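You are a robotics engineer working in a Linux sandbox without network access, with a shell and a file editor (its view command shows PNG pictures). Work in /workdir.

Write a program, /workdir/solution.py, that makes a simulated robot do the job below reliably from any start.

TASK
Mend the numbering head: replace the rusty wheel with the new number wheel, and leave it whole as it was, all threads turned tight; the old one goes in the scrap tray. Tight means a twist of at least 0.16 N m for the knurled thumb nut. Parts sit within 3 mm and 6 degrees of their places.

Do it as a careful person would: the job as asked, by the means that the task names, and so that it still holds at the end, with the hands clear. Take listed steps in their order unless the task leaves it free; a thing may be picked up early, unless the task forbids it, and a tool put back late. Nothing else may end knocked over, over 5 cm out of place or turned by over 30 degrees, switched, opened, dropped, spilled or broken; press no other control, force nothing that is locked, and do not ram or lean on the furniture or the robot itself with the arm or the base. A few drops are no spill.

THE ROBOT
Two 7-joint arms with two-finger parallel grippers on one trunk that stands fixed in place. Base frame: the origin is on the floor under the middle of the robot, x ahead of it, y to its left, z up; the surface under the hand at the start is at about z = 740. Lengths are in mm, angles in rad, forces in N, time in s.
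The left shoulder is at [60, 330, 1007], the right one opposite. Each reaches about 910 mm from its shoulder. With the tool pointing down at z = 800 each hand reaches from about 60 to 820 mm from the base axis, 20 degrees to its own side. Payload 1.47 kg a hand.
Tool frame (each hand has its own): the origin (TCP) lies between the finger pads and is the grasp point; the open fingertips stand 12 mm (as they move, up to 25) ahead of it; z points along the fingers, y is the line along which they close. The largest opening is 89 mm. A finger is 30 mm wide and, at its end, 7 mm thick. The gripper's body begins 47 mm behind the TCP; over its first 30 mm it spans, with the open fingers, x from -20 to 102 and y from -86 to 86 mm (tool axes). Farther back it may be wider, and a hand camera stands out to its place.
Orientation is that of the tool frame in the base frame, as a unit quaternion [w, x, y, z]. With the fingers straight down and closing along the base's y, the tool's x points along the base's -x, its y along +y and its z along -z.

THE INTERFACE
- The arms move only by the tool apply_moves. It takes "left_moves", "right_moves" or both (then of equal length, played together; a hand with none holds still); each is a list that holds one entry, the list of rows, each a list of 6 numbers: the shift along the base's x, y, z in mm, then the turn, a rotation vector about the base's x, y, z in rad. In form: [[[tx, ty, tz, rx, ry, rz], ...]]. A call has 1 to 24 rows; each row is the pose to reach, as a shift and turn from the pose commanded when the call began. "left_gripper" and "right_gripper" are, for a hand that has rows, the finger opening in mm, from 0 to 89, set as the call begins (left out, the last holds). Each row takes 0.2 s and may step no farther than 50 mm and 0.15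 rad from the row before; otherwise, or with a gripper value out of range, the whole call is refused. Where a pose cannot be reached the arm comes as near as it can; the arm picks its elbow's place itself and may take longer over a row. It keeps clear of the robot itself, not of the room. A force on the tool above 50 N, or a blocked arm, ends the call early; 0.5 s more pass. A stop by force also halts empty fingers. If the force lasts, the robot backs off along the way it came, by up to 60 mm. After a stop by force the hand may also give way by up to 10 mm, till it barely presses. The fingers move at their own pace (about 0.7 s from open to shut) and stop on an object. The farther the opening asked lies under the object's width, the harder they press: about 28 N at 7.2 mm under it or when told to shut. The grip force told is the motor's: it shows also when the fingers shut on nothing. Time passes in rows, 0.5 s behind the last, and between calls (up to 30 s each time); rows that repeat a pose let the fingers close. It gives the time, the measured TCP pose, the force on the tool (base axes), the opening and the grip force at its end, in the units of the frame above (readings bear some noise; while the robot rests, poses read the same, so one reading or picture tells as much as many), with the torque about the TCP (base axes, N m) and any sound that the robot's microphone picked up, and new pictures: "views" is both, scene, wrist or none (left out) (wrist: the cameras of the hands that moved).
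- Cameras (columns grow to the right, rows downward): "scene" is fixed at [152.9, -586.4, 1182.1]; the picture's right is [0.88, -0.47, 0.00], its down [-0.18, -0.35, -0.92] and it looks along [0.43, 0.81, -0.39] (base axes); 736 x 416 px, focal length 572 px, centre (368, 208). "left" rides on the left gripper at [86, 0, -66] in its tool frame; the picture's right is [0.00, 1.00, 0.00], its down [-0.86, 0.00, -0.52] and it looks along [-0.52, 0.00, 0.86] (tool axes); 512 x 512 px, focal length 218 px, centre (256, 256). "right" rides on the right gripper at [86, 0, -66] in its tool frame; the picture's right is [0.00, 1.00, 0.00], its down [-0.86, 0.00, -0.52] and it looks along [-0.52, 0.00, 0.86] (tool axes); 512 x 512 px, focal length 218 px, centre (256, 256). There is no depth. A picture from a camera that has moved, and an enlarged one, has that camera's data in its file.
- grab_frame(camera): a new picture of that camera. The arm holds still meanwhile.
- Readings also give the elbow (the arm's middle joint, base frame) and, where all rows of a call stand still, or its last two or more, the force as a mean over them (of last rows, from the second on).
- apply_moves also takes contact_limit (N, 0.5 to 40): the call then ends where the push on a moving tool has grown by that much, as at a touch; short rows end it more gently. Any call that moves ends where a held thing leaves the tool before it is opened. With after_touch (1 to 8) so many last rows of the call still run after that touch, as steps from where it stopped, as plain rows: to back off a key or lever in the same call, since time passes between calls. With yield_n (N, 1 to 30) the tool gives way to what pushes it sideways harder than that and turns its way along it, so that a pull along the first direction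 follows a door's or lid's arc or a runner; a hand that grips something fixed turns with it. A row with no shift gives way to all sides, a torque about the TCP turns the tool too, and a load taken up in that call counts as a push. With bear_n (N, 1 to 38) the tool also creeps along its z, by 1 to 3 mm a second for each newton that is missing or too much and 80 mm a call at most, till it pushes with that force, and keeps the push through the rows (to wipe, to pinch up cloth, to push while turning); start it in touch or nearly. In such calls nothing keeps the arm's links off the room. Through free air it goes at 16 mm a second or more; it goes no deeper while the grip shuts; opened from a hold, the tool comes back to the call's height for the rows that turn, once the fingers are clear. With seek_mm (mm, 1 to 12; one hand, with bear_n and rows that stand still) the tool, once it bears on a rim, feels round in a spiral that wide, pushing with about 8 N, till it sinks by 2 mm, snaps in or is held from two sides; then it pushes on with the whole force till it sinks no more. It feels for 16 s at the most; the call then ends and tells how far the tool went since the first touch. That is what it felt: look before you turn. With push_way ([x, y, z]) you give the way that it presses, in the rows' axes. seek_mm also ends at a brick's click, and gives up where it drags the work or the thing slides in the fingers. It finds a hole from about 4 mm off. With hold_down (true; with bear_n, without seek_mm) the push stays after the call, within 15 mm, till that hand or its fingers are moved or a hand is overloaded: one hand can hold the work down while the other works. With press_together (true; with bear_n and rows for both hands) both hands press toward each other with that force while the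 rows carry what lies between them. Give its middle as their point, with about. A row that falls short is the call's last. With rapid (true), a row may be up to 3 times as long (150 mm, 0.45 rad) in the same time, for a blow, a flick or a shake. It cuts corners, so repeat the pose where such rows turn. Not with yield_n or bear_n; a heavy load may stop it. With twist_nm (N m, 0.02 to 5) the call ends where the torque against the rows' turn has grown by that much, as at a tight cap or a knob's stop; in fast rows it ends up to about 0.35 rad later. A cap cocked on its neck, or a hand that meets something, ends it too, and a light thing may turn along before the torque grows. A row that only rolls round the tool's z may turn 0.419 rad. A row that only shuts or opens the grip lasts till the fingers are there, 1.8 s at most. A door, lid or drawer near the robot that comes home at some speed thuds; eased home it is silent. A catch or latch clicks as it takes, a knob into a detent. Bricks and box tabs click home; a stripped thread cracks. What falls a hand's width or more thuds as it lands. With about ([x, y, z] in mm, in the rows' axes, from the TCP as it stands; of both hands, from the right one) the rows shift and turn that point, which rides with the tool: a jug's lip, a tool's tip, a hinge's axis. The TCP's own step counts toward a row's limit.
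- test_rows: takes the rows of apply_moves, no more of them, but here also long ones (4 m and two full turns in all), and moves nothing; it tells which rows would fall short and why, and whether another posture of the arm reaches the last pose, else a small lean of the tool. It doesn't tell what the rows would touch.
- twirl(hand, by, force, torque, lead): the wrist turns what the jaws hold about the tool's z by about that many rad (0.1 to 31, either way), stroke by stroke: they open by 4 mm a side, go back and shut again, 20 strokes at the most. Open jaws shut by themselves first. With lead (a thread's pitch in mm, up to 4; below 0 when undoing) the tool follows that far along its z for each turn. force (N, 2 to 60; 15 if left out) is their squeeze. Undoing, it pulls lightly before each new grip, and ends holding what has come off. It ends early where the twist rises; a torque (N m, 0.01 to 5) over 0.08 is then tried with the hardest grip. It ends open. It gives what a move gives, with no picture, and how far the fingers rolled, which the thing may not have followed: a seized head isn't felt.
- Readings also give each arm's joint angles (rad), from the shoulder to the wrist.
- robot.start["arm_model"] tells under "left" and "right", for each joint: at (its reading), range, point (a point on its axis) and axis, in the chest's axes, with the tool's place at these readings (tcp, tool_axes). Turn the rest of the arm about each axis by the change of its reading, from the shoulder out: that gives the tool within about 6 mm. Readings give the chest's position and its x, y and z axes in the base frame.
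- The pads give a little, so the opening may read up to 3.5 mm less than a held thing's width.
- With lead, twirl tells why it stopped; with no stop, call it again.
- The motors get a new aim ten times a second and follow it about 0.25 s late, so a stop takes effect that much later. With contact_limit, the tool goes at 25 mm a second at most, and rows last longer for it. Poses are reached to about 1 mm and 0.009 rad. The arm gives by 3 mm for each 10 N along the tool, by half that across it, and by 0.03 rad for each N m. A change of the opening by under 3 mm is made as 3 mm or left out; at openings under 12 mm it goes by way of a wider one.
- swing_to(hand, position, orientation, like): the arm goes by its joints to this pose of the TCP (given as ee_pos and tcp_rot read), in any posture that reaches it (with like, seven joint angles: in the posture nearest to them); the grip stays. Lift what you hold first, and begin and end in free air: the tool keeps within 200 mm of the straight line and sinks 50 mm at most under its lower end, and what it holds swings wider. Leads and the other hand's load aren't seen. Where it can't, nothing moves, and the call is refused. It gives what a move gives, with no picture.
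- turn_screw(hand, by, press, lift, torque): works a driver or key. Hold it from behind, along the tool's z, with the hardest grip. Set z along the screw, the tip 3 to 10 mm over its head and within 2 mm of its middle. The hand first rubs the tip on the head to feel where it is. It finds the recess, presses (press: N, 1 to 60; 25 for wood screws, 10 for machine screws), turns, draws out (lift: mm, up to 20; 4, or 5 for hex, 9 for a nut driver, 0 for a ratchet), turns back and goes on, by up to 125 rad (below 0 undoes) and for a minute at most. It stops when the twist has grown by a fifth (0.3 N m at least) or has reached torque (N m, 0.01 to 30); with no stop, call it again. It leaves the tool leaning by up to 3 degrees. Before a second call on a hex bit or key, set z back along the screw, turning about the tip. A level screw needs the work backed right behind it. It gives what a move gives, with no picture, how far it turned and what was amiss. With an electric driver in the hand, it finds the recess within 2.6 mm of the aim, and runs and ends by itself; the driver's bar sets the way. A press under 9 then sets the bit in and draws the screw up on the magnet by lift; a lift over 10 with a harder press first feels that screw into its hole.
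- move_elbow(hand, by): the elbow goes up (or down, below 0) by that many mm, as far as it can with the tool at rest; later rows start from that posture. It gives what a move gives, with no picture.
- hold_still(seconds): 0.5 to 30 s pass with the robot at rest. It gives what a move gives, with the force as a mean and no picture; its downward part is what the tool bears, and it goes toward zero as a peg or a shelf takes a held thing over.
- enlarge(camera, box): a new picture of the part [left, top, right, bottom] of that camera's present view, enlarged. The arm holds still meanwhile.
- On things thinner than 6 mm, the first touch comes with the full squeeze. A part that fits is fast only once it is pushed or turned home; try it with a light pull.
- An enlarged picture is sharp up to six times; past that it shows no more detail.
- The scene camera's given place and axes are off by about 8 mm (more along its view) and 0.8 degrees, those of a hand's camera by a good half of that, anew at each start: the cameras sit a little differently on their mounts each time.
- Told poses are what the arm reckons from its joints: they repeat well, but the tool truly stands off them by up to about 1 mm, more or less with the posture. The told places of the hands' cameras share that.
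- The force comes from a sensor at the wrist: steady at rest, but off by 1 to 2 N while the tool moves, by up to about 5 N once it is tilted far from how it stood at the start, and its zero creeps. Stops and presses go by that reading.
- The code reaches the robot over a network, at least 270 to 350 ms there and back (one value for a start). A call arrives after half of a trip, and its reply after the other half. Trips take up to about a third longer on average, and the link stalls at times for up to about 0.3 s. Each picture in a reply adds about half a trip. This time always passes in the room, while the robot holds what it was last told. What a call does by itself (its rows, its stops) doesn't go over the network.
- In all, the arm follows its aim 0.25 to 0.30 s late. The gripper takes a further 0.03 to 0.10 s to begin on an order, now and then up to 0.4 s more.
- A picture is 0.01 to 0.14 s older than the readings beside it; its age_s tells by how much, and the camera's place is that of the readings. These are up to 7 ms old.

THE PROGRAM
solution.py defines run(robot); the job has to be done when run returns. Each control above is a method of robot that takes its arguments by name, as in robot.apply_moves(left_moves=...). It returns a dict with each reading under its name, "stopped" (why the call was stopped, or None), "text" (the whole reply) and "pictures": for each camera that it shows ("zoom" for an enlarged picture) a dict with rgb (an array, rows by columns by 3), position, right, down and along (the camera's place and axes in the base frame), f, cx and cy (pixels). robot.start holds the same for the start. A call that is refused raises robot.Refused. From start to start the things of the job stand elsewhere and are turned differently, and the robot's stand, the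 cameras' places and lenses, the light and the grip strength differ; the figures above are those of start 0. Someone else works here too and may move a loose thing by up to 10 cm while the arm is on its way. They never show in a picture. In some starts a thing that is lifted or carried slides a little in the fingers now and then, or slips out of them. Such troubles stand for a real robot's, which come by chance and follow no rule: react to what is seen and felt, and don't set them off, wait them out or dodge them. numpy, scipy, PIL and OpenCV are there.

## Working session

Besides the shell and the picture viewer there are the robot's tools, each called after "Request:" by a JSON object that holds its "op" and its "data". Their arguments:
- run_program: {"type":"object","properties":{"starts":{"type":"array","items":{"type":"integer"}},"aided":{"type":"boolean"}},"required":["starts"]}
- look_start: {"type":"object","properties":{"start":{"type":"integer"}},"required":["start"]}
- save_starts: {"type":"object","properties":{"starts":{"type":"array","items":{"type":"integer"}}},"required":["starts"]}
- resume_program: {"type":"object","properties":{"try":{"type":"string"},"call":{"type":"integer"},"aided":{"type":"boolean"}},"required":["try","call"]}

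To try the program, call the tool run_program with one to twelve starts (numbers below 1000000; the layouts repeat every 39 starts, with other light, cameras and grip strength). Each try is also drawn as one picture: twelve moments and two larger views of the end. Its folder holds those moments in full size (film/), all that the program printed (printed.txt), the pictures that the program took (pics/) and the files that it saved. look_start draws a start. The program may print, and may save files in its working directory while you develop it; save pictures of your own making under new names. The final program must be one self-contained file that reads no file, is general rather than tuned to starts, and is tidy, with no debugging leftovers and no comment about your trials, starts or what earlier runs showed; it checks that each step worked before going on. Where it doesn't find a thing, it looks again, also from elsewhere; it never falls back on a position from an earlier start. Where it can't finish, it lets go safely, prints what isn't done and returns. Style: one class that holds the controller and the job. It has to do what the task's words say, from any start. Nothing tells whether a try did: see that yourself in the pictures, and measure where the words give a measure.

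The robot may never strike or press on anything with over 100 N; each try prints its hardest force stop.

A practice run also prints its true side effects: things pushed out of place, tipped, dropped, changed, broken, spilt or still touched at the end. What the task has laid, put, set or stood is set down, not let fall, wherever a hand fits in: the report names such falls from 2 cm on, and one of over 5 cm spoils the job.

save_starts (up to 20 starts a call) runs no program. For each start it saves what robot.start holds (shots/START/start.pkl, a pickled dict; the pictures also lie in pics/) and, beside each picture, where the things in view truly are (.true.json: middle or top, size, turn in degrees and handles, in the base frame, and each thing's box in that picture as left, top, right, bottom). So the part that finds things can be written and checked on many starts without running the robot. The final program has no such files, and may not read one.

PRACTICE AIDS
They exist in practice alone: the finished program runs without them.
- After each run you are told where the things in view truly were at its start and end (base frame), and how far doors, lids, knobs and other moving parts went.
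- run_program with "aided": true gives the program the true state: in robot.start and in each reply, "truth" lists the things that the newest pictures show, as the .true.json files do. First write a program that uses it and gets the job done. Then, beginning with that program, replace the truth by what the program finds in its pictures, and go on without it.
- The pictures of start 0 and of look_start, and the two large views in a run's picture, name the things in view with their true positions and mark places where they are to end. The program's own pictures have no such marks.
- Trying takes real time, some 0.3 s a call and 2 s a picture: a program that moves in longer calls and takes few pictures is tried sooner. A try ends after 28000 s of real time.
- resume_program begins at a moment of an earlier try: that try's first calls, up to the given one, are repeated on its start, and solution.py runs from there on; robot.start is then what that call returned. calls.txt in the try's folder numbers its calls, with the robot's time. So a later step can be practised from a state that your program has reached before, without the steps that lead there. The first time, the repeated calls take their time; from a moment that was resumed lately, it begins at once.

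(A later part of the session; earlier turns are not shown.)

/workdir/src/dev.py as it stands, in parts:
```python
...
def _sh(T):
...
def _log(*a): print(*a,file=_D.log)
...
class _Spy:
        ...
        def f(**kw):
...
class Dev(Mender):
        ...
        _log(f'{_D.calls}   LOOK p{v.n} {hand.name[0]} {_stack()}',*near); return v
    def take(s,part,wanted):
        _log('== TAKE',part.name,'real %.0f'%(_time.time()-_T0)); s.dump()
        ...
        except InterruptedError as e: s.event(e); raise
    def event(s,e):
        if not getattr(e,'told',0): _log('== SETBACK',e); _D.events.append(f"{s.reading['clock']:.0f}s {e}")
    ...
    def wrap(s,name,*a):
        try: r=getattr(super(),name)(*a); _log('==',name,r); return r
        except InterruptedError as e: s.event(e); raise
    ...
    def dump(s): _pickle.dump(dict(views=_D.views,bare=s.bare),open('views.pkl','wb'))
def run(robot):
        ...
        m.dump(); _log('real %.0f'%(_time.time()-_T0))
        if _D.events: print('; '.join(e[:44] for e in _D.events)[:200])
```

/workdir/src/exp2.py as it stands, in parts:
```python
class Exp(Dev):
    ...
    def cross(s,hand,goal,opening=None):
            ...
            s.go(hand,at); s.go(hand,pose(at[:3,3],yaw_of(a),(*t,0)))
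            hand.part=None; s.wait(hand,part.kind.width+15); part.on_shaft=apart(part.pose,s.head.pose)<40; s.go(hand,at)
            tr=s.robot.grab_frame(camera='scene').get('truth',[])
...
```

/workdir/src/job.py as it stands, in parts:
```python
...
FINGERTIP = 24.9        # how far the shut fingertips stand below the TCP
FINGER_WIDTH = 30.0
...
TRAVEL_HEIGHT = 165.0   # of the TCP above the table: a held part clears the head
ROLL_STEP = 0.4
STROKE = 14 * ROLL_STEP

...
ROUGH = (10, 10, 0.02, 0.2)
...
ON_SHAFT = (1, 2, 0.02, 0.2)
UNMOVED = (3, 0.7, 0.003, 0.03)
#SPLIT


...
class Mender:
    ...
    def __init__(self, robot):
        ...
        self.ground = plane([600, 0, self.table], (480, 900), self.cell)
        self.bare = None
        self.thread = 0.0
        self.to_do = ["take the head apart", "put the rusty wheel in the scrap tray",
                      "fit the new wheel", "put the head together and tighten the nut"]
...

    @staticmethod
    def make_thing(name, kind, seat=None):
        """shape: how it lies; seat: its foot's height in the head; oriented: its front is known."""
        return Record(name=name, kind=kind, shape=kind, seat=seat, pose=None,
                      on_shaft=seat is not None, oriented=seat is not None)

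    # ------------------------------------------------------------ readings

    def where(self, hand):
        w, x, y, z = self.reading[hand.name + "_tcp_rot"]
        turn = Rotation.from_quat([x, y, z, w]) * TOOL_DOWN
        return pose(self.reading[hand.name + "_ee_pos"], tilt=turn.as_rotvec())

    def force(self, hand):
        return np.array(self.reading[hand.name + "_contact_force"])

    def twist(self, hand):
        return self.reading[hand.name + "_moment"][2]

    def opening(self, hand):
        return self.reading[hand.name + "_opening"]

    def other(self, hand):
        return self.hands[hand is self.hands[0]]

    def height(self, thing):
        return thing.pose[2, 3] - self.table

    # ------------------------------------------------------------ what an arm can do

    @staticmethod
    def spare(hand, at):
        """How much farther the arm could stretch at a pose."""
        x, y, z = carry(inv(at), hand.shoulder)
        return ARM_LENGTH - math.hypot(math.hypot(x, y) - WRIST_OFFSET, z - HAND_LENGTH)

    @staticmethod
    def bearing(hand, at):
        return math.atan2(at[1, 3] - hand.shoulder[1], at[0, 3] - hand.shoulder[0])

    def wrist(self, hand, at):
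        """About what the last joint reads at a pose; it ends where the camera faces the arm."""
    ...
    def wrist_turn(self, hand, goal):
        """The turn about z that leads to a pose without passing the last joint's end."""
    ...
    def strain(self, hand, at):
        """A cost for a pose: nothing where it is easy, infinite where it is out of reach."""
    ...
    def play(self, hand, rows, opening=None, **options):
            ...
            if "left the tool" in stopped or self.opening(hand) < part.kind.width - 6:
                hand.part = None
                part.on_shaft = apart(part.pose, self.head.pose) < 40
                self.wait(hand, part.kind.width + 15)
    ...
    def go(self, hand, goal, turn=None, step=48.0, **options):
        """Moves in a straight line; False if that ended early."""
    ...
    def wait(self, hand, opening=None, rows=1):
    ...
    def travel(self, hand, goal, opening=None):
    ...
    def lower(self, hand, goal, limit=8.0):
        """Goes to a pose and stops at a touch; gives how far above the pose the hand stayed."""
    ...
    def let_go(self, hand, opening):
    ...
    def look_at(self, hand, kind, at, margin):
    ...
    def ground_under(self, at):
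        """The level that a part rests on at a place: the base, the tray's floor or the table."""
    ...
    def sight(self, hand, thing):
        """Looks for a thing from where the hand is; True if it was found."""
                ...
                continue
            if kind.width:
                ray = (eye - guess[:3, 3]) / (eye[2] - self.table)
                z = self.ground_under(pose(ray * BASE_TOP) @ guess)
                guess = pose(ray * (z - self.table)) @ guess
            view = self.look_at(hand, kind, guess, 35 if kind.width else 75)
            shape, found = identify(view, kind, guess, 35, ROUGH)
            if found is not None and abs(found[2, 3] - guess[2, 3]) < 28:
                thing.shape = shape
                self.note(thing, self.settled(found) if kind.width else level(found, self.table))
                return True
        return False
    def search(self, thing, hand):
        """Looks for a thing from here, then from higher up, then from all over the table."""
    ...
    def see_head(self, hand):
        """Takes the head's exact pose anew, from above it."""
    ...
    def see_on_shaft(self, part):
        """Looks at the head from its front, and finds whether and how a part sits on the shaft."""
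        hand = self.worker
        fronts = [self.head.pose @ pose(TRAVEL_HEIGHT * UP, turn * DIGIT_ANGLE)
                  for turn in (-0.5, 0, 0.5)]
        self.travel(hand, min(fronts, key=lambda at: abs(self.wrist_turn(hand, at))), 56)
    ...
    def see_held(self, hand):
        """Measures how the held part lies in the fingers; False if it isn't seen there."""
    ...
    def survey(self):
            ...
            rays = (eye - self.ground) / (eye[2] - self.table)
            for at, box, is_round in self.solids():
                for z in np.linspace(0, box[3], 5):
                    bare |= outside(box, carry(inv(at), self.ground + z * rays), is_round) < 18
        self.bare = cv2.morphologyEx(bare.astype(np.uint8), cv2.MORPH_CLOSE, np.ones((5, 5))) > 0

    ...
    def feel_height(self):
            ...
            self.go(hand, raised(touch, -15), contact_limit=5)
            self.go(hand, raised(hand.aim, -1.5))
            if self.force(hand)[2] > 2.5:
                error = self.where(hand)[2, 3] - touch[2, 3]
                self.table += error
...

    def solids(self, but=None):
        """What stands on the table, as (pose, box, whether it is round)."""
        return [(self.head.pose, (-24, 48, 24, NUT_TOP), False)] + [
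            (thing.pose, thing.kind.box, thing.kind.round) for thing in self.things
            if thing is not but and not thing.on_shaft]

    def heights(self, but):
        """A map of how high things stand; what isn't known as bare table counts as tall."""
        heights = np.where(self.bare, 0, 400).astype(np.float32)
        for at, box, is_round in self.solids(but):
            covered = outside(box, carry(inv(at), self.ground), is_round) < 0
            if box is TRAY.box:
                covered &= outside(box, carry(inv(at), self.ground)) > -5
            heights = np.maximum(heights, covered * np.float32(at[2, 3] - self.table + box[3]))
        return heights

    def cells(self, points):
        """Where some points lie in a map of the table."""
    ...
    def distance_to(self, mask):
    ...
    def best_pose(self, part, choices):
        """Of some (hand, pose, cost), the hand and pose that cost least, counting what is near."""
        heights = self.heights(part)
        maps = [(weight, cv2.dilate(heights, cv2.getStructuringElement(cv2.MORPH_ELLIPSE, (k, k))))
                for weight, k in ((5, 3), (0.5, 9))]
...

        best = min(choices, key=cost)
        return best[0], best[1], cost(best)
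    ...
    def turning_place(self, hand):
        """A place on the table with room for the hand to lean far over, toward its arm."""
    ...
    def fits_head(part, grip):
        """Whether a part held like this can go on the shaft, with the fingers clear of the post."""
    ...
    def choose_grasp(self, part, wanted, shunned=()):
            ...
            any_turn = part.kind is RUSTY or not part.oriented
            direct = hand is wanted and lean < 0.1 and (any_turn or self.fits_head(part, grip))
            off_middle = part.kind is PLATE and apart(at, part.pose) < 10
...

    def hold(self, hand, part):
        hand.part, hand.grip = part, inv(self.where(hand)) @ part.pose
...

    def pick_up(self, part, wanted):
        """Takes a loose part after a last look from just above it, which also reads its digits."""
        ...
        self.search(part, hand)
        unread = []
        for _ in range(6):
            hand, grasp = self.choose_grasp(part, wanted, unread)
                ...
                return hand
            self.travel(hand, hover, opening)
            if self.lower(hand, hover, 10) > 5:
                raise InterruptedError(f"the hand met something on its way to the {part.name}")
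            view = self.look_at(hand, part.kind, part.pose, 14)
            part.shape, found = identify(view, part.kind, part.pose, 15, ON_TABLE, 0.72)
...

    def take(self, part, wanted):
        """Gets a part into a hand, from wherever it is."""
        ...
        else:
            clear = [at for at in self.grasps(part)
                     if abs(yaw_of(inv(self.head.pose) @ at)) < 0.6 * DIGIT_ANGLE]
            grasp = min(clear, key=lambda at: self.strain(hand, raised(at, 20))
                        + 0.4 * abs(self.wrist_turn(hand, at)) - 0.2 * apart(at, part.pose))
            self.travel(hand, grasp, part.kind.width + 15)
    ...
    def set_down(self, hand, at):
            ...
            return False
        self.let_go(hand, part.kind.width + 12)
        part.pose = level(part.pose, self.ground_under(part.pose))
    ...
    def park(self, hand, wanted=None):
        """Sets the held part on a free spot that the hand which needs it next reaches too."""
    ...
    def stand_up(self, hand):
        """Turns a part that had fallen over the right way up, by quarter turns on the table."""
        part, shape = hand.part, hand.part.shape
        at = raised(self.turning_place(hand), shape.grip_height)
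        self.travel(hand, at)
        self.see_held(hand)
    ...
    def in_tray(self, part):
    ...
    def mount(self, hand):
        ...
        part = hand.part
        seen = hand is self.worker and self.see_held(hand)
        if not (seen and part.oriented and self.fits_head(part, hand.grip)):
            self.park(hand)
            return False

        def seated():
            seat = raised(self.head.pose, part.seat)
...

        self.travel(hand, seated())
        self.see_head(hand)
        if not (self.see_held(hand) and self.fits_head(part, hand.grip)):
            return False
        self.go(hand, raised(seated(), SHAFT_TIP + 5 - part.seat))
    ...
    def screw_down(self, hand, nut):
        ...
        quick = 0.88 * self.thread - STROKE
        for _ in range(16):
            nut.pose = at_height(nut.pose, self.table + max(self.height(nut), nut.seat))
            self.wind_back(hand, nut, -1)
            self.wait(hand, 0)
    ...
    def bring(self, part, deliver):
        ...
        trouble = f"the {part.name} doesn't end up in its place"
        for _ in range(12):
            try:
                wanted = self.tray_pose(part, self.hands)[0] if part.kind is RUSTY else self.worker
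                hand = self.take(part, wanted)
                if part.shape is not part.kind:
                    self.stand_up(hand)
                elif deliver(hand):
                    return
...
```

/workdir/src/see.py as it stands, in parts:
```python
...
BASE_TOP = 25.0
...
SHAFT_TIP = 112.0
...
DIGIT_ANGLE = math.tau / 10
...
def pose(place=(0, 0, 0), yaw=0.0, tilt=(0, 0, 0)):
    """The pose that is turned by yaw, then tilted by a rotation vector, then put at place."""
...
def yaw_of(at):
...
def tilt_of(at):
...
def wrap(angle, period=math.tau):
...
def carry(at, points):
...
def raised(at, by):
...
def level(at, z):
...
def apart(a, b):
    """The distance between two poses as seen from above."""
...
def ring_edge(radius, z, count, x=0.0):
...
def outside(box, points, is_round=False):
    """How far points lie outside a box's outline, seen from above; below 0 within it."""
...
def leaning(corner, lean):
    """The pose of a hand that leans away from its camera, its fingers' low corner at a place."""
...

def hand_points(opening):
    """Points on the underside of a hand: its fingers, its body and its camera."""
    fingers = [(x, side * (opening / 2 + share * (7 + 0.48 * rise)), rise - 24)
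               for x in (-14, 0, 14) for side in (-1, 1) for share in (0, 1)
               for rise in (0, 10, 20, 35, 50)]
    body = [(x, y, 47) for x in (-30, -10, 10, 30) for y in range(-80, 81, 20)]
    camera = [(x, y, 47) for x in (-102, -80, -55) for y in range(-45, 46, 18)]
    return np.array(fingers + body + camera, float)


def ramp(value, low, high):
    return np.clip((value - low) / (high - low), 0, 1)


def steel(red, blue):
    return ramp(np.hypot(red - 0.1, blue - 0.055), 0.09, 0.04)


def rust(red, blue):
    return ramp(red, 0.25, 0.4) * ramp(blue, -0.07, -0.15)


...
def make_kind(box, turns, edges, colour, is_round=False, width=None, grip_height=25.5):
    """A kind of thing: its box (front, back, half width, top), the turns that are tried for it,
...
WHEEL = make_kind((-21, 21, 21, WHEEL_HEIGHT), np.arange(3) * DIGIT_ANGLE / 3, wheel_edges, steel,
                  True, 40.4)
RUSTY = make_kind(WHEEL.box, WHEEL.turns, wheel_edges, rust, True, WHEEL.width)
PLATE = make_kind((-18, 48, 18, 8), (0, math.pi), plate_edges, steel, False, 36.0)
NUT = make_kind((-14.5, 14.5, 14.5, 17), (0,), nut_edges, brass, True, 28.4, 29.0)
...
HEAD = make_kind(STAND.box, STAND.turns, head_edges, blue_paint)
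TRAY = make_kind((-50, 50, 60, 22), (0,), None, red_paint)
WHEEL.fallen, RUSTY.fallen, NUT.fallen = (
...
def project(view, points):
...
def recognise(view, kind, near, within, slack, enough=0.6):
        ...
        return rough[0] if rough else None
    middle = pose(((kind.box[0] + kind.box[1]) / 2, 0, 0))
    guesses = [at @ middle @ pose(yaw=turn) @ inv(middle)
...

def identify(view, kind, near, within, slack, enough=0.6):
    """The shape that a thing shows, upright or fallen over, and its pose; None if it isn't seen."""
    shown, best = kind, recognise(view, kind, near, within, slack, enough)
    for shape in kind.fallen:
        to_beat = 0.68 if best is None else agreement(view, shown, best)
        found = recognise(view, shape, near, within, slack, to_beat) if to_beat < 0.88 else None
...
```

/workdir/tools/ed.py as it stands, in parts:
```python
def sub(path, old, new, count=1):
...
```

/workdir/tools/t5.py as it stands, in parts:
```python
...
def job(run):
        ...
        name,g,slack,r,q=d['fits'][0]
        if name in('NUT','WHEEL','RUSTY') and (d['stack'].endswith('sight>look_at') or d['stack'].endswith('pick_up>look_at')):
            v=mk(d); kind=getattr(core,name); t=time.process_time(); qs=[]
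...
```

```bash
cd /workdir && python3 - <<'E'
import sys; sys.path.insert(0,'tools')
from ed import *
S='see.py'; J='job.py'
sub(J,"UNMOVED = (3, 0.7, 0.003, 0.03)\n","UNMOVED = (3, 0.7, 0.003, 0.03)\nASKEW = (3, 5, 0.2, 0.2)\n")
between(S,'''    middle = pose(((kind.box[0] + kind.box[1]) / 2, 0, 0))''','def identify(','''    places = [near, *rough]
    if slack is ASKEW:
        places = [at @ pose(tilt=carry(pose(yaw=k * math.tau / 8), [tilt, 0, 0]))
                  for at, k, tilt in product(places[:2][-1:], range(8), (0.35, 0.75))]
    middle = pose(((kind.box[0] + kind.box[1]) / 2, 0, 0))
    guesses = [at @ middle @ pose(yaw=turn) @ inv(middle) for at in places for turn in kind.turns]
    return best_fit(view, kind, guesses, slack, enough)


''')
between(S,'''    places = [near, *rough]''','def identify(','''    places, tilts = [near, *rough], [(0, 0, 0)]
    if slack is ASKEW:
        places = rough[:1] or [near]
        tilts = np.vstack([ring_edge(tilt, 0, 8)[:, :3] for tilt in (0.35, 0.75)])
    middle = pose(((kind.box[0] + kind.box[1]) / 2, 0, kind.box[3] / 2))
    guesses = [at @ middle @ pose(yaw=turn, tilt=tilt) @ inv(middle)
               for at, turn, tilt in product(places, kind.turns, tilts)]
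    return best_fit(view, kind, guesses, slack, enough)


''')
sub(S,"    for shape in kind.fallen:\n        to_beat","    for shape in kind.fallen[:1] if slack is ASKEW else kind.fallen:\n        to_beat")
between(S,'def hand_points(opening):','def ramp(','''def hand_points(opening):
    """Points on the underside of a hand: its fingers, its body, its camera and its wrist."""
    fingers = [(x, side * (opening / 2 + share * (7 + 0.48 * rise)), rise - 24)
               for x, side, share, rise in product(range(-15, 16, 5), (-1, 1), (0, 0.5, 1),
                                                   (0, 10, 22, 50))]
    body = [*product(range(-24, 25, 16), range(-80, 81, 20), [47]),
            *product(range(-102, -40, 20), range(-24, 25, 16), [50]),
            *product(range(-40, 61, 20), range(-45, 46, 30), [95])]
    return np.array(fingers + body, float)


def gap_to(at, shape, points):
    """How near some points come to a thing, of a tray only to its walls; below 0 within it."""
    points = carry(inv(at), points)
    beside = outside(shape.box, points, shape.round)
    if shape is TRAY:
        beside = abs(beside + 2) - 3
    return np.maximum(beside, points[:, 2] - shape.box[3] + 2).min()


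''')
sub(S,"TRAY = make_kind(","COLUMN = make_kind((-26, 48, 26, SHAFT_TIP), (0,), None, steel)\nTRAY = make_kind(")
between(J,'''            if kind.width:
                ray =''','''            if found is not None and abs(found[2, 3] - guess''','''            ray = (eye - guess[:3, 3]) / (eye[2] - self.table)
            if kind.width:
                z = self.ground_under(pose(ray * BASE_TOP) @ guess)
                guess = pose(ray * (z - self.table)) @ guess
            view = self.look_at(hand, kind, guess, 35 if kind.width else 75)
            shape, found = identify(view, kind, guess, 35, ROUGH)
            if found is None and thing.dropped and apart(guess, thing.pose) < 200:
                shape, found = identify(view, kind, pose(10 * ray) @ guess, 35, ASKEW, 0.68)
''')
sub(J,"on_shaft=seat is not None, oriented=seat is not None)","on_shaft=seat is not None, oriented=seat is not None, dropped=False)")
sub(J,"""                hand.part = None
                part.on_shaft = apart""","""                hand.part, part.dropped = None, True
                part.on_shaft = apart""")
sub(J,'''            for at, box, is_round in self.solids():
                for z in np.linspace(0, box[3], 5):
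                    bare |= outside(box, carry(inv(at), self.ground + z * rays), is_round) < 18
''','''            for at, shape in self.solids():
                for z in np.linspace(0, shape.box[3], 5):
                    behind = carry(inv(at), self.ground + z * rays)
                    bare |= outside(shape.box, behind, shape.round) < 18
''')
between(J,'    def solids(self','    def cells(','''    def solids(self, but=None):
        """The poses and shapes of what stands on the table."""
        return [(self.head.pose, COLUMN)] + [(thing.pose, thing.shape) for thing in self.things
                                             if thing is not but and not thing.on_shaft]

    def heights(self, but):
        """A map of how high things stand; what isn't known as bare table counts as tall."""
        heights = np.where(self.bare, 0, 400)
        for at, shape in self.solids(but):
            covered = outside(shape.box, carry(inv(at), self.ground), shape.round) < 0
            heights = np.maximum(heights, covered * shape.box[3])
        return heights

''')
between(J,'''        heights = self.heights(part)
        maps =''','''        best = min(choices''','''        points, solids = hand_points(part.kind.width + PLAY), self.solids(part)
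        room = self.distance_to(~self.bare)

        def cost(choice):
            hand, at, extra = choice
            placed = carry(at, points)
            gaps = np.array([gap_to(*solid, placed) for solid in solids])
            overlap = np.maximum([*3 - gaps, self.table - placed[:, 2].min()], 0).sum()
            unknown = np.mean(ramp(room[self.cells(placed)], 20, 0) ** 2)
            return (extra + 2 * ramp(gaps, 15, 3).sum() + 12 * overlap + 600 * unknown
                    + self.strain(hand, at) + 0.4 * abs(self.wrist_turn(hand, at)))

''')
sub(J,"ROLL_STEP = 0.4\n","PLAY = 11.0             # by how much the fingers open wider than a loose part\nROLL_STEP = 0.4\n")
between(J,'    @staticmethod\n    def grasps(','    def hold(self','''    @staticmethod
    def grasps(part, shifts=(0,), leans=(0,)):
        """The hand poses that hold a part by two parallel faces, with enough of them covered."""
        spots = (-13, 15, 43) if part.kind is PLATE else (0,)
        yaws = (np.arange(10) + 0.5) * DIGIT_ANGLE if part.shape.round else (0, math.pi)
        corners = [(shift + np.sign(lean) * FINGER_WIDTH / 2, lean)
                   for shift, lean in product(shifts, leans)]
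        return [part.pose @ pose((spot, 0, 0), yaw)
                @ leaning((x, 0, part.shape.grip_height - FINGERTIP), lean)
                for spot, yaw, (x, lean) in product(spots, yaws, corners) if x * lean < 4.5]

    @staticmethod
    def is_square(part, grip):
        """Whether a part held like this can be mounted or stood up without a new grasp."""
        any_turn = part.shape.round and (part.shape is not WHEEL or not part.oriented)
        return ((any_turn or abs(yaw_of(grip)) < 0.6 * DIGIT_ANGLE) and norm(tilt_of(grip)) < 0.06
                and abs(grip[0, 3]) < max(part.shape.box[1:3]) / 2)

    def choose_grasp(self, part, wanted, unread=()):
        """A hand and a grasp for a loose part; one that needs a second grasp later costs more."""
        choices = []
        middle = part.pose @ pose((sum(part.shape.box[:2]) / 2, 0, 0))
        for at in self.grasps(part, (0, -6, 6, -11, 11), (0, -0.2, 0.2, -0.4, 0.4, -0.55, 0.55)):
            square = self.is_square(part, inv(at) @ part.pose)
            cost = 40 * norm(tilt_of(at)) + 0.4 * abs((inv(at) @ middle)[0, 3])
            cost += 6 * sum(abs(yaw_of(inv(before) @ at)) < 1 for before in unread)
            cost += 30 * sum(apart(before, at) < 8 and abs(yaw_of(inv(before) @ at)) < 0.3
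                             for before in self.blocked)
            choices += [(hand, at, cost + 10 * (not square or hand is not wanted))
                        for hand in self.hands]
        hand, at, cost = self.best_pose(part, choices)
        if cost == math.inf:
            raise RuntimeError(f"the {part.name} is out of reach")
        return hand, at

    def descend(self, hand, part, goal, leeway):
        if self.lower(hand, goal) > leeway:
            self.blocked.append(goal)
            raise InterruptedError(f"the hand met something on its way to the {part.name}")

    def grip(self, hand, part, grasp):
        """Goes down over a part, shuts the fingers and checks that they hold it."""
        self.descend(hand, part, grasp, 2.5)
        self.wait(hand, 0)
        if self.opening(hand) > part.kind.width + 3:
            self.wait(hand, rows=3)
        if abs(self.opening(hand) - part.kind.width) > 3.5:
            self.wait(hand, max(self.opening(hand) + 4, part.kind.width + PLAY))
            raise InterruptedError(f"the fingers missed the {part.name}")
        self.hold(hand, part)

''')
sub(J,"        self.bare = None\n","        self.bare = None\n        self.blocked = []\n")
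between(J,'    def pick_up(self','        unread = []\n','''    def find(self, part, wanted):
        """Looks where a part is now: on the shaft, or else somewhere on the table."""
        if part.on_shaft and self.see_on_shaft(part):
            return
        part.pose = level(part.pose, self.ground_under(part.pose))
        hand, grasp = self.choose_grasp(part, wanted)
        self.travel(hand, level(grasp, grasp[2, 3]), 70)
        self.search(part, hand)
        if part.dropped and apart(part.pose, self.tray.pose) < 130:
            self.sight(hand, self.tray)

    def pick_up(self, part, wanted):
        """Takes a loose part after a last look from just above it, which also reads its digits."""
''')
sub(J,'''            self.travel(hand, hover, opening)
            if self.lower(hand, hover, 10) > 5:
                raise InterruptedError(f"the hand met something on its way to the {part.name}")
''','''            self.travel(hand, hover, part.kind.width + PLAY)
            self.descend(hand, part, hover, 5)
''')
between(J,'    def take(self','''        hand = self.worker
        if part.kind is NUT:
            self.unscrew''','''    def take_off(self, part):
        """Takes the topmost part off the shaft."""
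''')
sub(J,'''            clear = [at for at in self.grasps(part)
''','''            part.pose = level(part.pose, part.pose[2, 3])
            clear = [at for at in self.grasps(part)
''')
sub(J,"+ 0.4 * abs(self.wrist_turn(hand, at)) - 0.2 * apart(at, part.pose))","+ 0.4 * abs(self.wrist_turn(hand, at)) + apart(at, self.middle(part)))")
sub(J,"        middle = part.pose @ pose((sum(part.shape.box[:2]) / 2, 0, 0))\n","")
sub(J,"(inv(at) @ middle)[0, 3]","(inv(at) @ self.middle(part))[0, 3]")
sub(J,'''        return thing.pose[2, 3] - self.table
''','''        return thing.pose[2, 3] - self.table

    @staticmethod
    def middle(part):
        return part.pose @ pose((sum(part.shape.box[:2]) / 2, 0, 0))
''')
sub(J,"self.fits_head(","self.is_square(",0)
sub(J,"self.let_go(hand, part.kind.width + 12)","self.let_go(hand, part.kind.width + PLAY)",0)
sub(J,'''        at = raised(self.turning_place(hand), shape.grip_height)
''','''        if not self.is_square(part, hand.grip):
            self.park(hand, hand)
            return
        at = raised(self.turning_place(hand), shape.grip_height)
''')
sub(J,'''                hand = self.take(part, wanted)
                if part.shape is not part.kind:
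                    self.stand_up(hand)
''','''                hand = next((hand for hand in self.hands if hand.part is part), None)
                if hand is None:
                    self.find(part, wanted)
                    if part.kind is RUSTY and self.in_tray(part):
                        return
                    hand = self.take_off(part) if part.on_shaft else self.pick_up(part, wanted)
                if part.shape.quarters and part.kind is not RUSTY:
                    self.stand_up(hand)
''')
sub(J,"        for _ in range(12):\n            try:\n                wanted","        for _ in range(16):\n            try:\n                wanted")
D='dev.py'
between(D,'    def take(s,part,wanted):','    def event','''    def find(s,part,wanted):
        _log('== FIND',part.name,'real %.0f'%(_time.time()-_T0)); s.dump(); return s.wrap('find',part,wanted)
    def take_off(s,*a): return s.wrap('take_off',*a)
    def pick_up(s,*a): return s.wrap('pick_up',*a)
    def best_pose(s,part,c):
        r=super().best_pose(part,c); _log('    BEST',r[0].name[0],_sh(r[1]),'%.1f'%r[2]); return r
''')
sub(D,"_log('==',name,r); return r","_log('==',name,getattr(r,'name',r)); return r")
sub(D,"'; '.join(e[:44] for e in _D.events)[:200]","'; '.join(e.replace('the ','').replace(' from fingers','').replace('hand met something on its way to','MET').replace('is no longer where it was seen','GONE')[:34] for e in _D.events)[:260]")
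sub('exp2.py',"hand.part=None; s.wait","hand.part=None; part.dropped=True; s.wait")
E
sed -n '/def take_off/,/def set_down/p' src/job.py; python3 tools/build.py dev exp2 && python3 -c "import solution"
```

```text
    def take_off(self, part):
        """Takes the topmost part off the shaft."""
        hand = self.worker
        if part.kind is NUT:
            self.unscrew(hand, part)
        else:
            part.pose = level(part.pose, part.pose[2, 3])
            clear = [at for at in self.grasps(part)
                     if abs(yaw_of(inv(self.head.pose) @ at)) < 0.6 * DIGIT_ANGLE]
            grasp = min(clear, key=lambda at: self.strain(hand, raised(at, 20))
                        + 0.4 * abs(self.wrist_turn(hand, at)) + apart(at, self.middle(part)))
            self.travel(hand, grasp, part.kind.width + 15)
            self.go(hand, at_height(grasp, self.table + SHAFT_TIP + 28))
            self.grip(hand, part, grasp)
        self.draw_off(hand)
        return hand

    def set_down(self, hand, at):
```

```bash
cd /workdir && python3 - <<'E'
import sys; sys.path.insert(0,'tools')
from ed import *
J='job.py'
sub(J,'''        seen = hand is self.worker and self.see_held(hand)
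        if not (seen and part.oriented and self.is_square(part, hand.grip)):
            self.park(hand)
            return False

        def seated():''','''
        def held_well():
            return self.see_held(hand) and part.oriented and self.is_square(part, hand.grip)

        def seated():''')
sub(J,'''        self.travel(hand, seated())
        self.see_head(hand)
        if not (self.see_held(hand) and self.is_square(part, hand.grip)):
''','''        if not (hand is self.worker and held_well()):
            self.park(hand)
            return False
        self.travel(hand, seated())
        self.see_head(hand)
        if not held_well():
''')
E
python3 tools/build.py dev exp2 && python3 -c "import solution"
```

```text
(no output)
```

Request:
{"op": "run_program", "data": {"starts": [0,1,2,3,4,7,9,13], "aided": true}}

```text
start 0: the program ran to its end; ended at 885 s after 437 calls; force stops 0; side effects: nh wheel3 was dropped, not set down; nh plate was dropped, not set down; nh wheel4 was dropped, not set down; picture: runs/020_start0/film.png
truly, at the start (base frame, mm): numbering head stand middle [483.0, 87.0, 796.0], turned -43.0 degrees; number wheel middle [478.0, 81.0, 778.0], turned -43.0 degrees; number wheel middle [478.0, 81.0, 790.0], turned -43.0 degrees; number wheel middle [478.0, 81.0, 802.0], turned -43.0 degrees; new number wheel middle [629.0, -140.0, 746.0], turned 157.0 degrees; number wheel middle [478.0, 81.0, 826.0], turned -43.0 degrees; end plate middle [488.0, 92.0, 836.0], turned -43.0 degrees; knurled thumb nut middle [478.0, 81.0, 849.0], turned -43.0 degrees; rusty wheel middle [478.0, 81.0, 814.0], turned -43.0 degrees; scrap top [618.0, 239.0, 744.0], turned -81.0 degrees; scrap tray middle [618.0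, 239.0, 751.0], turned -81.0 degrees
truly, at the end (base frame, mm): numbering head stand middle [483.0, 87.0, 796.0], turned -43.0 degrees; number wheel middle [478.0, 81.0, 778.0], turned -43.0 degrees; number wheel middle [478.0, 81.0, 790.0], turned -43.0 degrees; number wheel middle [478.0, 81.0, 802.0], turned -43.0 degrees; new number wheel middle [478.0, 81.0, 814.0], turned -43.0 degrees; number wheel middle [478.0, 81.0, 826.0], turned -43.0 degrees; end plate middle [488.0, 91.0, 836.0], turned -44.0 degrees; knurled thumb nut middle [478.0, 81.0, 849.0], turned -43.0 degrees; rusty wheel middle [622.0, 239.0, 750.0], turned -98.0 degrees; scrap top [618.0, 239.0, 744.0], turned -81.0 degrees; scrap tray middle [618.0, 239.0, 751.0], turned -81.0 degrees
The head is mended and its nut is tight; the rusty wheel is in the scrap tray.
168s D-end; 196s D-end; 364s D-new; 427s D-new; 503s D-num; 546s UP2; 720s thumb nut slipped

start 1: the program ran to its end; ended at 621 s after 283 calls; force stops 0; side effects: nh worn was dropped, not set down; nh wheel4 was dropped, not set down; nh wheel3 was dropped, not set down; picture: runs/020_start1/film.png
truly, at the start (base frame, mm): numbering head stand middle [594.0, -23.0, 796.0], turned -75.0 degrees; number wheel middle [587.0, -25.0, 778.0], turned -75.0 degrees; number wheel middle [587.0, -25.0, 790.0], turned -75.0 degrees; number wheel middle [587.0, -25.0, 802.0], turned -75.0 degrees; new number wheel middle [546.0, -281.0, 746.0], turned -21.0 degrees; number wheel middle [587.0, -25.0, 826.0], turned -75.0 degrees; end plate middle [601.0, -21.0, 836.0], turned -75.0 degrees; knurled thumb nut middle [587.0, -25.0, 849.0], turned -75.0 degrees; rusty wheel middle [587.0, -25.0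, 814.0], turned -75.0 degrees; scrap top [737.0, 205.0, 744.0], turned -102.0 degrees; scrap tray middle [737.0, 205.0, 751.0], turned -102.0 degrees
truly, at the end (base frame, mm): numbering head stand middle [594.0, -23.0, 796.0], turned -75.0 degrees; number wheel middle [587.0, -25.0, 802.0], turned -75.0 degrees; new number wheel middle [276.0, -220.0, 760.0], turned 48.0 degrees; number wheel middle [456.0, 72.0, 746.0], turned -79.0 degrees; end plate middle [565.0, 125.0, 744.0], turned -65.0 degrees; knurled thumb nut middle [439.0, -56.0, 748.0], turned -18.0 degrees; rusty wheel middle [730.0, 194.0, 750.0], turned -68.0 degrees; scrap top [737.0, 205.0, 744.0], turned -102.0 degrees
Stopped: the new wheel is nowhere to be seen. Not done: fit the new wheel; put the head together and tighten the nut.
161s D-thu; 240s D-num; 289s D-rus; 318s D-rus; 360s D-new

start 2: the program ran to its end; ended at 894 s after 450 calls; force stops 0; side effects: nh wheel4 was dropped, not set down; nh wheel3 was dropped, not set down; picture: runs/020_start2/film.png
truly, at the start (base frame, mm): numbering head stand middle [650.0, -163.0, 796.0], turned -132.0 degrees; number wheel middle [644.0, -158.0, 778.0], turned -132.0 degrees; number wheel middle [644.0, -158.0, 790.0], turned -132.0 degrees; number wheel middle [644.0, -158.0, 802.0], turned -132.0 degrees; new number wheel middle [642.0, -334.0, 746.0], turned 40.0 degrees; number wheel middle [644.0, -158.0, 826.0], turned -132.0 degrees; end plate middle [655.0, -168.0, 836.0], turned -132.0 degrees; knurled thumb nut middle [644.0, -158.0, 849.0], turned -132.0 degrees; rusty wheel middle [644.0, -158.0, 814.0], turned -132.0 degrees; scrap top [627.0, 41.0, 744.0], turned -80.0 degrees; scrap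 tray middle [627.0, 41.0, 751.0], turned -80.0 degrees
truly, at the end (base frame, mm): numbering head stand middle [650.0, -163.0, 796.0], turned -132.0 degrees; number wheel middle [644.0, -158.0, 778.0], turned -132.0 degrees; number wheel middle [644.0, -158.0, 790.0], turned -132.0 degrees; number wheel middle [644.0, -158.0, 802.0], turned -132.0 degrees; new number wheel middle [644.0, -157.0, 814.0], turned -132.0 degrees; number wheel middle [644.0, -157.0, 826.0], turned -131.0 degrees; end plate middle [656.0, -167.0, 836.0], turned -131.0 degrees; knurled thumb nut middle [644.0, -158.0, 849.0], turned -42.0 degrees; rusty wheel middle [630.0, 42.0, 750.0], turned -98.0 degrees; scrap top [627.0, 41.0, 744.0], turned -80.0 degrees
The head is mended and its nut is tight; the rusty wheel is in the scrap tray.
292s D-new; 390s D-num; 457s D-num; 616s D-thu; 661s UP2; 688s UP2

start 3: the program ran to its end; ended at 74 s after 37 calls; force stops 0; side effects: none; picture: runs/020_start3/film.png
truly, at the start (base frame, mm): numbering head stand middle [574.0, -139.0, 796.0], turned -124.0 degrees; number wheel middle [567.0, -135.0, 778.0], turned -124.0 degrees; number wheel middle [567.0, -135.0, 790.0], turned -124.0 degrees; number wheel middle [567.0, -135.0, 802.0], turned -124.0 degrees; new number wheel middle [618.0, -388.0, 746.0], turned -147.0 degrees; number wheel middle [567.0, -135.0, 826.0], turned -124.0 degrees; end plate middle [580.0, -143.0, 836.0], turned -124.0 degrees; knurled thumb nut middle [567.0, -135.0, 849.0], turned -124.0 degrees; rusty wheel middle [567.0, -135.0, 814.0], turned -124.0 degrees; scrap top [635.0, 99.0, 744.0], turned -76.0 degrees; scrap tray middle [635.0, 99.0, 751.0], turned -76.0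 degrees
truly, at the end (base frame, mm): numbering head stand middle [574.0, -139.0, 796.0], turned -124.0 degrees; number wheel middle [567.0, -135.0, 778.0], turned -124.0 degrees; number wheel middle [567.0, -135.0, 790.0], turned -124.0 degrees; number wheel middle [567.0, -135.0, 802.0], turned -124.0 degrees; new number wheel middle [618.0, -388.0, 746.0], turned -147.0 degrees; number wheel middle [567.0, -135.0, 826.0], turned -124.0 degrees; end plate middle [580.0, -143.0, 836.0], turned -124.0 degrees; knurled thumb nut middle [567.0, -135.0, 849.0], turned -124.0 degrees; rusty wheel middle [567.0, -135.0, 814.0], turned -124.0 degrees; scrap top [635.0, 99.0, 744.0], turned -76.0 degrees
Stopped: the nut can't be felt where it is seen. Not done: take the head apart; put the rusty wheel in the scrap tray; fit the new wheel; put the head together and tighten the nut.

start 4: the program ran to its end; ended at 668 s after 390 calls; force stops 0; side effects: nh worn was dropped, not set down; nh wheel4 was dropped, not set down; nh plate was dropped, not set down; picture: runs/020_start4/film.png
truly, at the start (base frame, mm): numbering head stand middle [647.0, 1.0, 796.0], turned -122.0 degrees; number wheel middle [640.0, 5.0, 778.0], turned -122.0 degrees; number wheel middle [640.0, 5.0, 790.0], turned -122.0 degrees; number wheel middle [640.0, 5.0, 802.0], turned -122.0 degrees; new number wheel middle [663.0, -140.0, 746.0], turned -168.0 degrees; number wheel middle [640.0, 5.0, 826.0], turned -122.0 degrees; end plate middle [653.0, -3.0, 836.0], turned -122.0 degrees; knurled thumb nut middle [640.0, 5.0, 849.0], turned -122.0 degrees; rusty wheel middle [640.0, 5.0, 814.0], turned -122.0 degrees; scrap top [628.0, 210.0, 744.0], turned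 -93.0 degrees; scrap tray middle [628.0, 210.0, 751.0], turned -93.0 degrees
truly, at the end (base frame, mm): numbering head stand middle [647.0, 1.0, 796.0], turned -122.0 degrees; number wheel middle [640.0, 5.0, 778.0], turned -122.0 degrees; number wheel middle [640.0, 5.0, 790.0], turned -122.0 degrees; number wheel middle [640.0, 5.0, 802.0], turned -122.0 degrees; new number wheel middle [640.0, 6.0, 814.0], turned -122.0 degrees; number wheel middle [640.0, 6.0, 826.0], turned -122.0 degrees; end plate middle [558.0, 40.0, 758.0], turned -60.0 degrees; knurled thumb nut middle [560.0, -124.0, 748.0], turned 94.0 degrees; rusty wheel middle [616.0, 175.0, 750.0], turned -123.0 degrees; scrap top [628.0, 210.0, 744.0], turned -93.0 degrees
Stopped: the end plate is nowhere to be seen. Not done: put the head together and tighten the nut.
145s D-thu; 172s UP2; 293s D-num; 381s D-rus; 410s D-rus; 522s D-end

start 7: the program ran to its end; ended at 764 s after 367 calls; force stops 0; side effects: none; picture: runs/020_start7/film.png
truly, at the start (base frame, mm): numbering head stand middle [685.0, 60.0, 796.0], turned -69.0 degrees; number wheel middle [677.0, 57.0, 778.0], turned -69.0 degrees; number wheel middle [677.0, 57.0, 790.0], turned -69.0 degrees; number wheel middle [677.0, 57.0, 802.0], turned -69.0 degrees; new number wheel middle [701.0, -168.0, 746.0], turned 129.0 degrees; number wheel middle [677.0, 57.0, 826.0], turned -69.0 degrees; end plate middle [691.0, 62.0, 836.0], turned -69.0 degrees; knurled thumb nut middle [677.0, 57.0, 849.0], turned -69.0 degrees; rusty wheel middle [677.0, 57.0, 814.0], turned -69.0 degrees; scrap top [663.0, 236.0, 744.0], turned -84.0 degrees; scrap tray middle [663.0, 236.0, 751.0], turned -84.0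 degrees
truly, at the end (base frame, mm): numbering head stand middle [685.0, 60.0, 796.0], turned -69.0 degrees; number wheel middle [677.0, 57.0, 778.0], turned -69.0 degrees; number wheel middle [677.0, 57.0, 790.0], turned -69.0 degrees; number wheel middle [677.0, 57.0, 802.0], turned -69.0 degrees; new number wheel middle [701.0, -168.0, 746.0], turned 129.0 degrees; number wheel middle [677.0, 57.0, 826.0], turned -69.0 degrees; end plate middle [643.0, 143.0, 744.0], turned 111.0 degrees; knurled thumb nut middle [538.0, -4.0, 748.0], turned -18.0 degrees; rusty wheel middle [677.0, 57.0, 814.0], turned -69.0 degrees; scrap top [663.0, 236.0, 744.0], turned -84.0 degrees
Stopped: the hand met something on its way to the end plate. Not done: take the head apart; put the rusty wheel in the scrap tray; fit the new wheel; put the head together and tighten the nut.
160s D-end; 191s MET end plate; 215s MET end plate; 238s MET end plate; 262s MET end plate; 282s MET end plate; 314s MET end plate; 347s MET end plate; 385s MET end plate; 472s no grasp suits end plate; 499s MET end plate; 520s MET end plate; 581s MET end plat

start 9: the program ran to its end; ended at 745 s after 368 calls; force stops 0; side effects: nh worn was dropped, not set down; nh plate was dropped, not set down; nh wheel3 was dropped, not set down; picture: runs/020_start9/film.png
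truly, at the start (base frame, mm): numbering head stand middle [563.0, -16.0, 796.0], turned -68.0 degrees; number wheel middle [556.0, -19.0, 778.0], turned -68.0 degrees; number wheel middle [556.0, -19.0, 790.0], turned -68.0 degrees; number wheel middle [556.0, -19.0, 802.0], turned -68.0 degrees; new number wheel middle [589.0, -269.0, 746.0], turned 57.0 degrees; number wheel middle [556.0, -19.0, 826.0], turned -68.0 degrees; end plate middle [570.0, -13.0, 836.0], turned -68.0 degrees; knurled thumb nut middle [556.0, -19.0, 849.0], turned -68.0 degrees; rusty wheel middle [556.0, -19.0, 814.0], turned -68.0 degrees; scrap top [665.0, 154.0, 744.0], turned -98.0 degrees; scrap tray middle [665.0, 154.0, 751.0], turned -98.0 degrees; numbering head leaflet middle [775.0, -190.0, 873.0], turned -92.0 degrees
truly, at the end (base frame, mm): numbering head stand middle [563.0, -16.0, 796.0], turned -68.0 degrees; number wheel middle [555.0, -19.0, 778.0], turned -68.0 degrees; number wheel middle [555.0, -19.0, 790.0], turned -68.0 degrees; number wheel middle [555.0, -19.0, 802.0], turned -68.0 degrees; new number wheel middle [556.0, -19.0, 814.0], turned -68.0 degrees; number wheel middle [556.0, -19.0, 826.0], turned -68.0 degrees; end plate middle [569.0, -14.0, 836.0], turned 111.0 degrees; knurled thumb nut middle [555.0, -19.0, 849.0], turned -71.0 degrees; rusty wheel middle [645.0, 186.0, 750.0], turned 142.0 degrees; scrap top [657.0, 156.0, 744.0], turned -96.0 degrees
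The head is mended and its nut is tight; the rusty wheel is in the scrap tray.
173s D-end; 198s D-end; 283s D-rus; 325s D-new; 363s D-new; 384s UP2; 428s fingers missed new wheel

start 13: the program ran to its end; ended at 622 s after 273 calls; force stops 0; side effects: none; picture: runs/020_start13/film.png
truly, at the start (base frame, mm): numbering head stand middle [571.0, -3.0, 796.0], turned -97.0 degrees; number wheel middle [563.0, -3.0, 778.0], turned -97.0 degrees; number wheel middle [563.0, -3.0, 790.0], turned -97.0 degrees; number wheel middle [563.0, -3.0, 802.0], turned -97.0 degrees; new number wheel middle [624.0, -242.0, 746.0], turned 18.0 degrees; number wheel middle [563.0, -3.0, 826.0], turned -97.0 degrees; end plate middle [578.0, -4.0, 836.0], turned -97.0 degrees; knurled thumb nut middle [563.0, -3.0, 849.0], turned -97.0 degrees; rusty wheel middle [563.0, -3.0, 814.0], turned -97.0 degrees; scrap top [743.0, 203.0, 744.0], turned -93.0 degrees; scrap tray middle [743.0, 203.0, 751.0], turned -93.0 degrees
truly, at the end (base frame, mm): 
Stopped: the number wheel is nowhere to be seen. Not done: take the head apart; put the rusty wheel in the scrap tray; fit the new wheel; put the head together and tighten the nut.
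145s D-thu; 191s UP2; 280s D-end; 336s D-num
```

```bash
cd /workdir && tools/keep.sh 020; grep -n "feel_height\|CAL" data/r/020_3/log.txt | sed -E 's/ +/ /g; s/feel_height>//g' | cut -c1-190; echo; grep -n "DROP" data/r/020_13/log.txt | cut -c1-150; grep -B7 "SETBACK the hand met" data/r/020_7/log.txt | grep "BEST\|descend" | sed -E 's/ +/ /g; s/pick_up>//g; s/ aim\[[^]]*\]//; s/ M.*//' | head -14; python3 - <<'E'
import sys,re; sys.path.insert(0,'tools')
from vw import *
ims=[]
R=raw('020_7')['views']
p=[i for i,v in enumerate(R) if v['stack'].endswith('sight>look_at') and any(f[3] is not None and f[0]=='PLATE' for f in v['fits'])][0]
ims.append(show(mk(R[p]),1.2))
for run,name,xy in (('020_4','PLATE',(558,40)),('020_1','WHEEL',(276,-220))):
    R=raw(run)['views']; k=0
    for p,d in enumerate(R):
        if d['stack'].endswith('find>search>sight>look_at') and d['fits'] and d['fits'][0][0]==name and norm(d['fits'][0][1][0][:2,3]-xy)<50:
            k+=1
            if k<5: print(run,p,[(f[0],float(round(f[4],2))) for f in d['fits']])
            if k<2: ims.append(draw(mk(d),[],1.2))
R=raw('020_13')['views']
for p,d in enumerate(R):
    t=[(t['centre'],t['tilt']) for t in d['truth'] or [] if t['name']=='number wheel' and norm(np.array(t['centre'][:2])-[563,-3])>10]
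    if t: print(p,t); break
ims.append(draw(mk([v for v in R if v['stack'].endswith('search>sight')][-12]),[]))
mont(ims,'view/a1.png',4,340)
E
```

```text
48:== CAL True 4 right ['[-3.1 -5.5 3.4 y0.2 t-0.4,0.3]', '[-5.6 -2.5 -2.9 y-0.2 t-0.0,-0.3]'] [567.6 -135.1 740.0 y0.0 t0.0,0.0]
49:27 56s r cross>cross [567.8 -134.5 904.8 y-159.9 t-0.2,-0.2] aim[-0.2 -0.6 0.2] F[ 0.3 0.2 -0.3] M0.01 o0.0 j0.0,0.03 
50:28 58s r wait [567.8 -134.5 904.8 y-159.9 t-0.2,-0.2] aim[-0.2 -0.6 0.2] F[-0.1 0.4 -0.2] M0.01 o0.0 j0.0,0.03 
51:29 60s r feel_height [567.8 -134.4 883.1 y-159.9 t-0.3,-0.1] aim[-0.2 -0.7 0. ] F[ 0.1 -0.1 0.2] M0.0 o0.0 j0.0,0.03 CONTACT
52:30 61s r feel_height [568.0 -134.3 883.0 y-159.9 t-0.2,-0.2] aim[-0.4 -0.8 -1.4] F[-0.3 0. 2. ] M0.01 o0.0 j0.0,0.03 
53:31 63s r feel_height [567.7 -134.4 883.0 y-159.9 t-0.3,-0.1] aim[-0.1 -0.7 0. ] F[-0.3 0.1 0.9] M0.0 o0.0 j0.0,0.03 CONTACT
54:32 64s r feel_height [567.9 -134.3 883.0 y-159.9 t-0.2,-0.2] aim[-0.3 -0.8 -1.5] F[0.2 0.1 2.1] M0.0 o0.0 j0.0,0.03 
55:33 65s r feel_height [567.6 -134.4 883.0 y-159.9 t-0.3,-0.1] aim[ 0. -0.7 0. ] F[-0.5 -0.1 1. ] M0.0 o0.0 j0.0,0.03 CONTACT
56:34 66s r feel_height [567.9 -134.2 883.0 y-159.9 t-0.2,-0.2] aim[-0.3 -0.9 -1.5] F[0.2 0. 1.7] M0.01 o0.0 j0.0,0.03 

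89:== DROP thumb nut 37 []
199:== DROP end plate 15 []
257:== DROP number wheel 38 []
105 186s l descend>lower [617.0 132.0 792.4 y21.1 t11.2,-29.2] F[-1.4 -0.9 4. ]
 BEST l [616.9 132.5 770.5 y21.0 t11.3,-29.4] 220.7
108 189s l grip>descend>lower [619.5 128.3 791.5 y20.9 t10.5,-30.3] F[-1.1 -0.3 2.5]
109 191s l grip>descend>lower [619.9 127.7 790.9 y21.0 t10.4,-30.2] F[-0.8 -0.5 2. ]
118 210s r descend>lower [614.1 130.5 791.2 y-159.0 t7.8,-21.7] F[-0.8 0. 1.8]
 BEST r [613.2 129.8 770.2 y-159.3 t8.1,-21.4] 205.2
121 214s r grip>descend>lower [612.5 129.7 791.1 y-158.9 t7.4,-21.7] F[-1. -0.9 2.2]
122 215s r grip>descend>lower [612.8 129.8 791.5 y-159.2 t8.0,-21.4] F[-0.7 -0.1 1. ]
 BEST l [609.5 130.5 760.7 y21.2 t4.4,-13.6] 379.2
132 237s l descend>lower [610.1 129.4 790.7 y20.9 t4.2,-14.0] F[-0.4 -0.4 0.9]
133 238s l descend>lower [610.3 128.1 790.8 y20.8 t4.3,-14.0] F[-0.5 -0.1 1.8]
142 257s l descend>lower [613.8 130.4 792.1 y-159.1 t7.8,-21.3] F[-1.2 -0.7 3.8]
 BEST l [613.6 131.2 770.2 y-159.0 t8.2,-21.4] 225.3
145 260s l grip>descend>lower [615.9 127.0 791.2 y-159.2 t6.7,-22.0] F[-1.2 -0.4 1.8]
020_4 68 [('PLATE', 0.84)]
020_1 50 [('WHEEL', 0.24), ('WHEEL2', 0.25), ('WHEEL1', 0.35), ('WHEEL', 0.3), ('WHEEL2', 0.26)]
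020_1 114 [('WHEEL', 0.26), ('WHEEL2', 0.26), ('WHEEL1', 0.65), ('WHEEL', 0.35), ('WHEEL2', 0.38)]
```

View /workdir/view/a1.png

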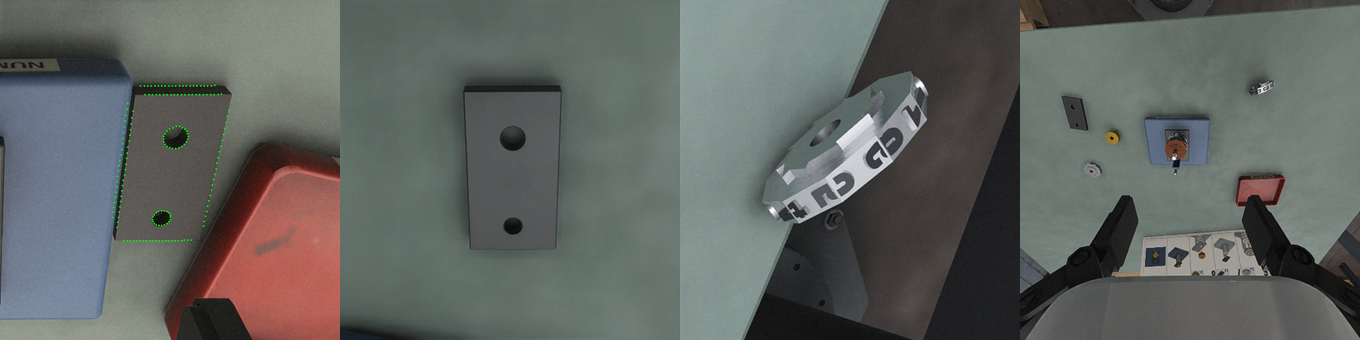

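```bash
cd /workdir && python3 - <<'E'
import sys,re; sys.path.insert(0,'tools')
from vw import *
from ed import *
sub('job.py','''            self.go(hand, raised(hand.aim, -1.5))
            if self.force(hand)[2] > 2.5:
''','''            self.go(hand, raised(hand.aim, -2.8))
            if self.where(hand)[2, 3] > hand.aim[2, 3] + 1.6:
''')
R=raw('020_13')['views']
W=[p for p,v in enumerate(R) if v['stack'].endswith('search>sight')]
v=mk(R[W[-12]]); d=v.camera[:3,:3]@np.r_[(np.array([243,87])*512/340-v.centre)/v.f,1]; e=v.camera[:3,3]; xy=(e+d*(760-e[2])/d[2])[:2]; print(xy)
for run,xy,n in (('020_13',xy,13),('020_1',(276,-220),13),('018_8',(623,-255),0)):
  R=raw(run)['views']; W=[p for p,v in enumerate(R) if v['stack'].endswith('search>sight')][-n:] if n else [33,35,37,41]
  for p in W:
    w=mk(R[p]); u=project(w,[*xy,760])
    if u.min()<0 or u.max()>512: continue
    o=[]
    for k in (WHEEL,WHEEL.fallen[1]):
        b=blobs(w,k,level(R[p]['hand'],740)[:3,3],1.5*(w.camera[2,3]-740)); o.append(([i for i,x in enumerate(b) if norm(x[:2,3]-xy)<45],len(b)))
    f=[[(f[0][5:],float(round(f[4],2))) for f in d['fits']][2:3] for d in R[p+1:p+6] if d['fits'] and norm(d['fits'][0][1][0][:2,3]-xy)<50]
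    print(run,p,u.astype(int),o,f)
E
```

```text
[480.75 173.8 ]
020_13 43 [245 318] [([], 5), ([1], 5)] []
020_13 49 [365 131] [([], 5), ([], 5)] []
020_13 54 [321 258] [([], 5), ([1], 5)] []
020_13 60 [300 135] [([], 5), ([], 5)] []
020_13 71 [355 221] [([], 5), ([3], 5)] []
020_13 82 [280 173] [([], 5), ([3], 5)] []
020_13 88 [475  90] [([], 5), ([3], 5)] []
020_13 98 [357 221] [([], 5), ([], 5)] []
020_1 49 [402 108] [([4], 5), ([], 5)] [[('1', 0.35)]]
020_1 54 [146 143] [([], 5), ([3], 5)] []
020_1 59 [279  52] [([], 5), ([], 5)] []
020_1 75 [73 66] [([], 5), ([2], 5)] []
020_1 102 [75 67] [([], 5), ([2], 5)] []
020_1 113 [108 211] [([2], 5), ([1], 5)] [[('1', 0.65)]]
018_8 33 [260 235] [([4], 5), ([2], 5)] []
018_8 35 [270 228] [([3], 5), ([0], 5)] []
018_8 37 [266 211] [([], 5), ([2], 5)] []
018_8 41 [243 232] [([], 5), ([], 5)] []
```

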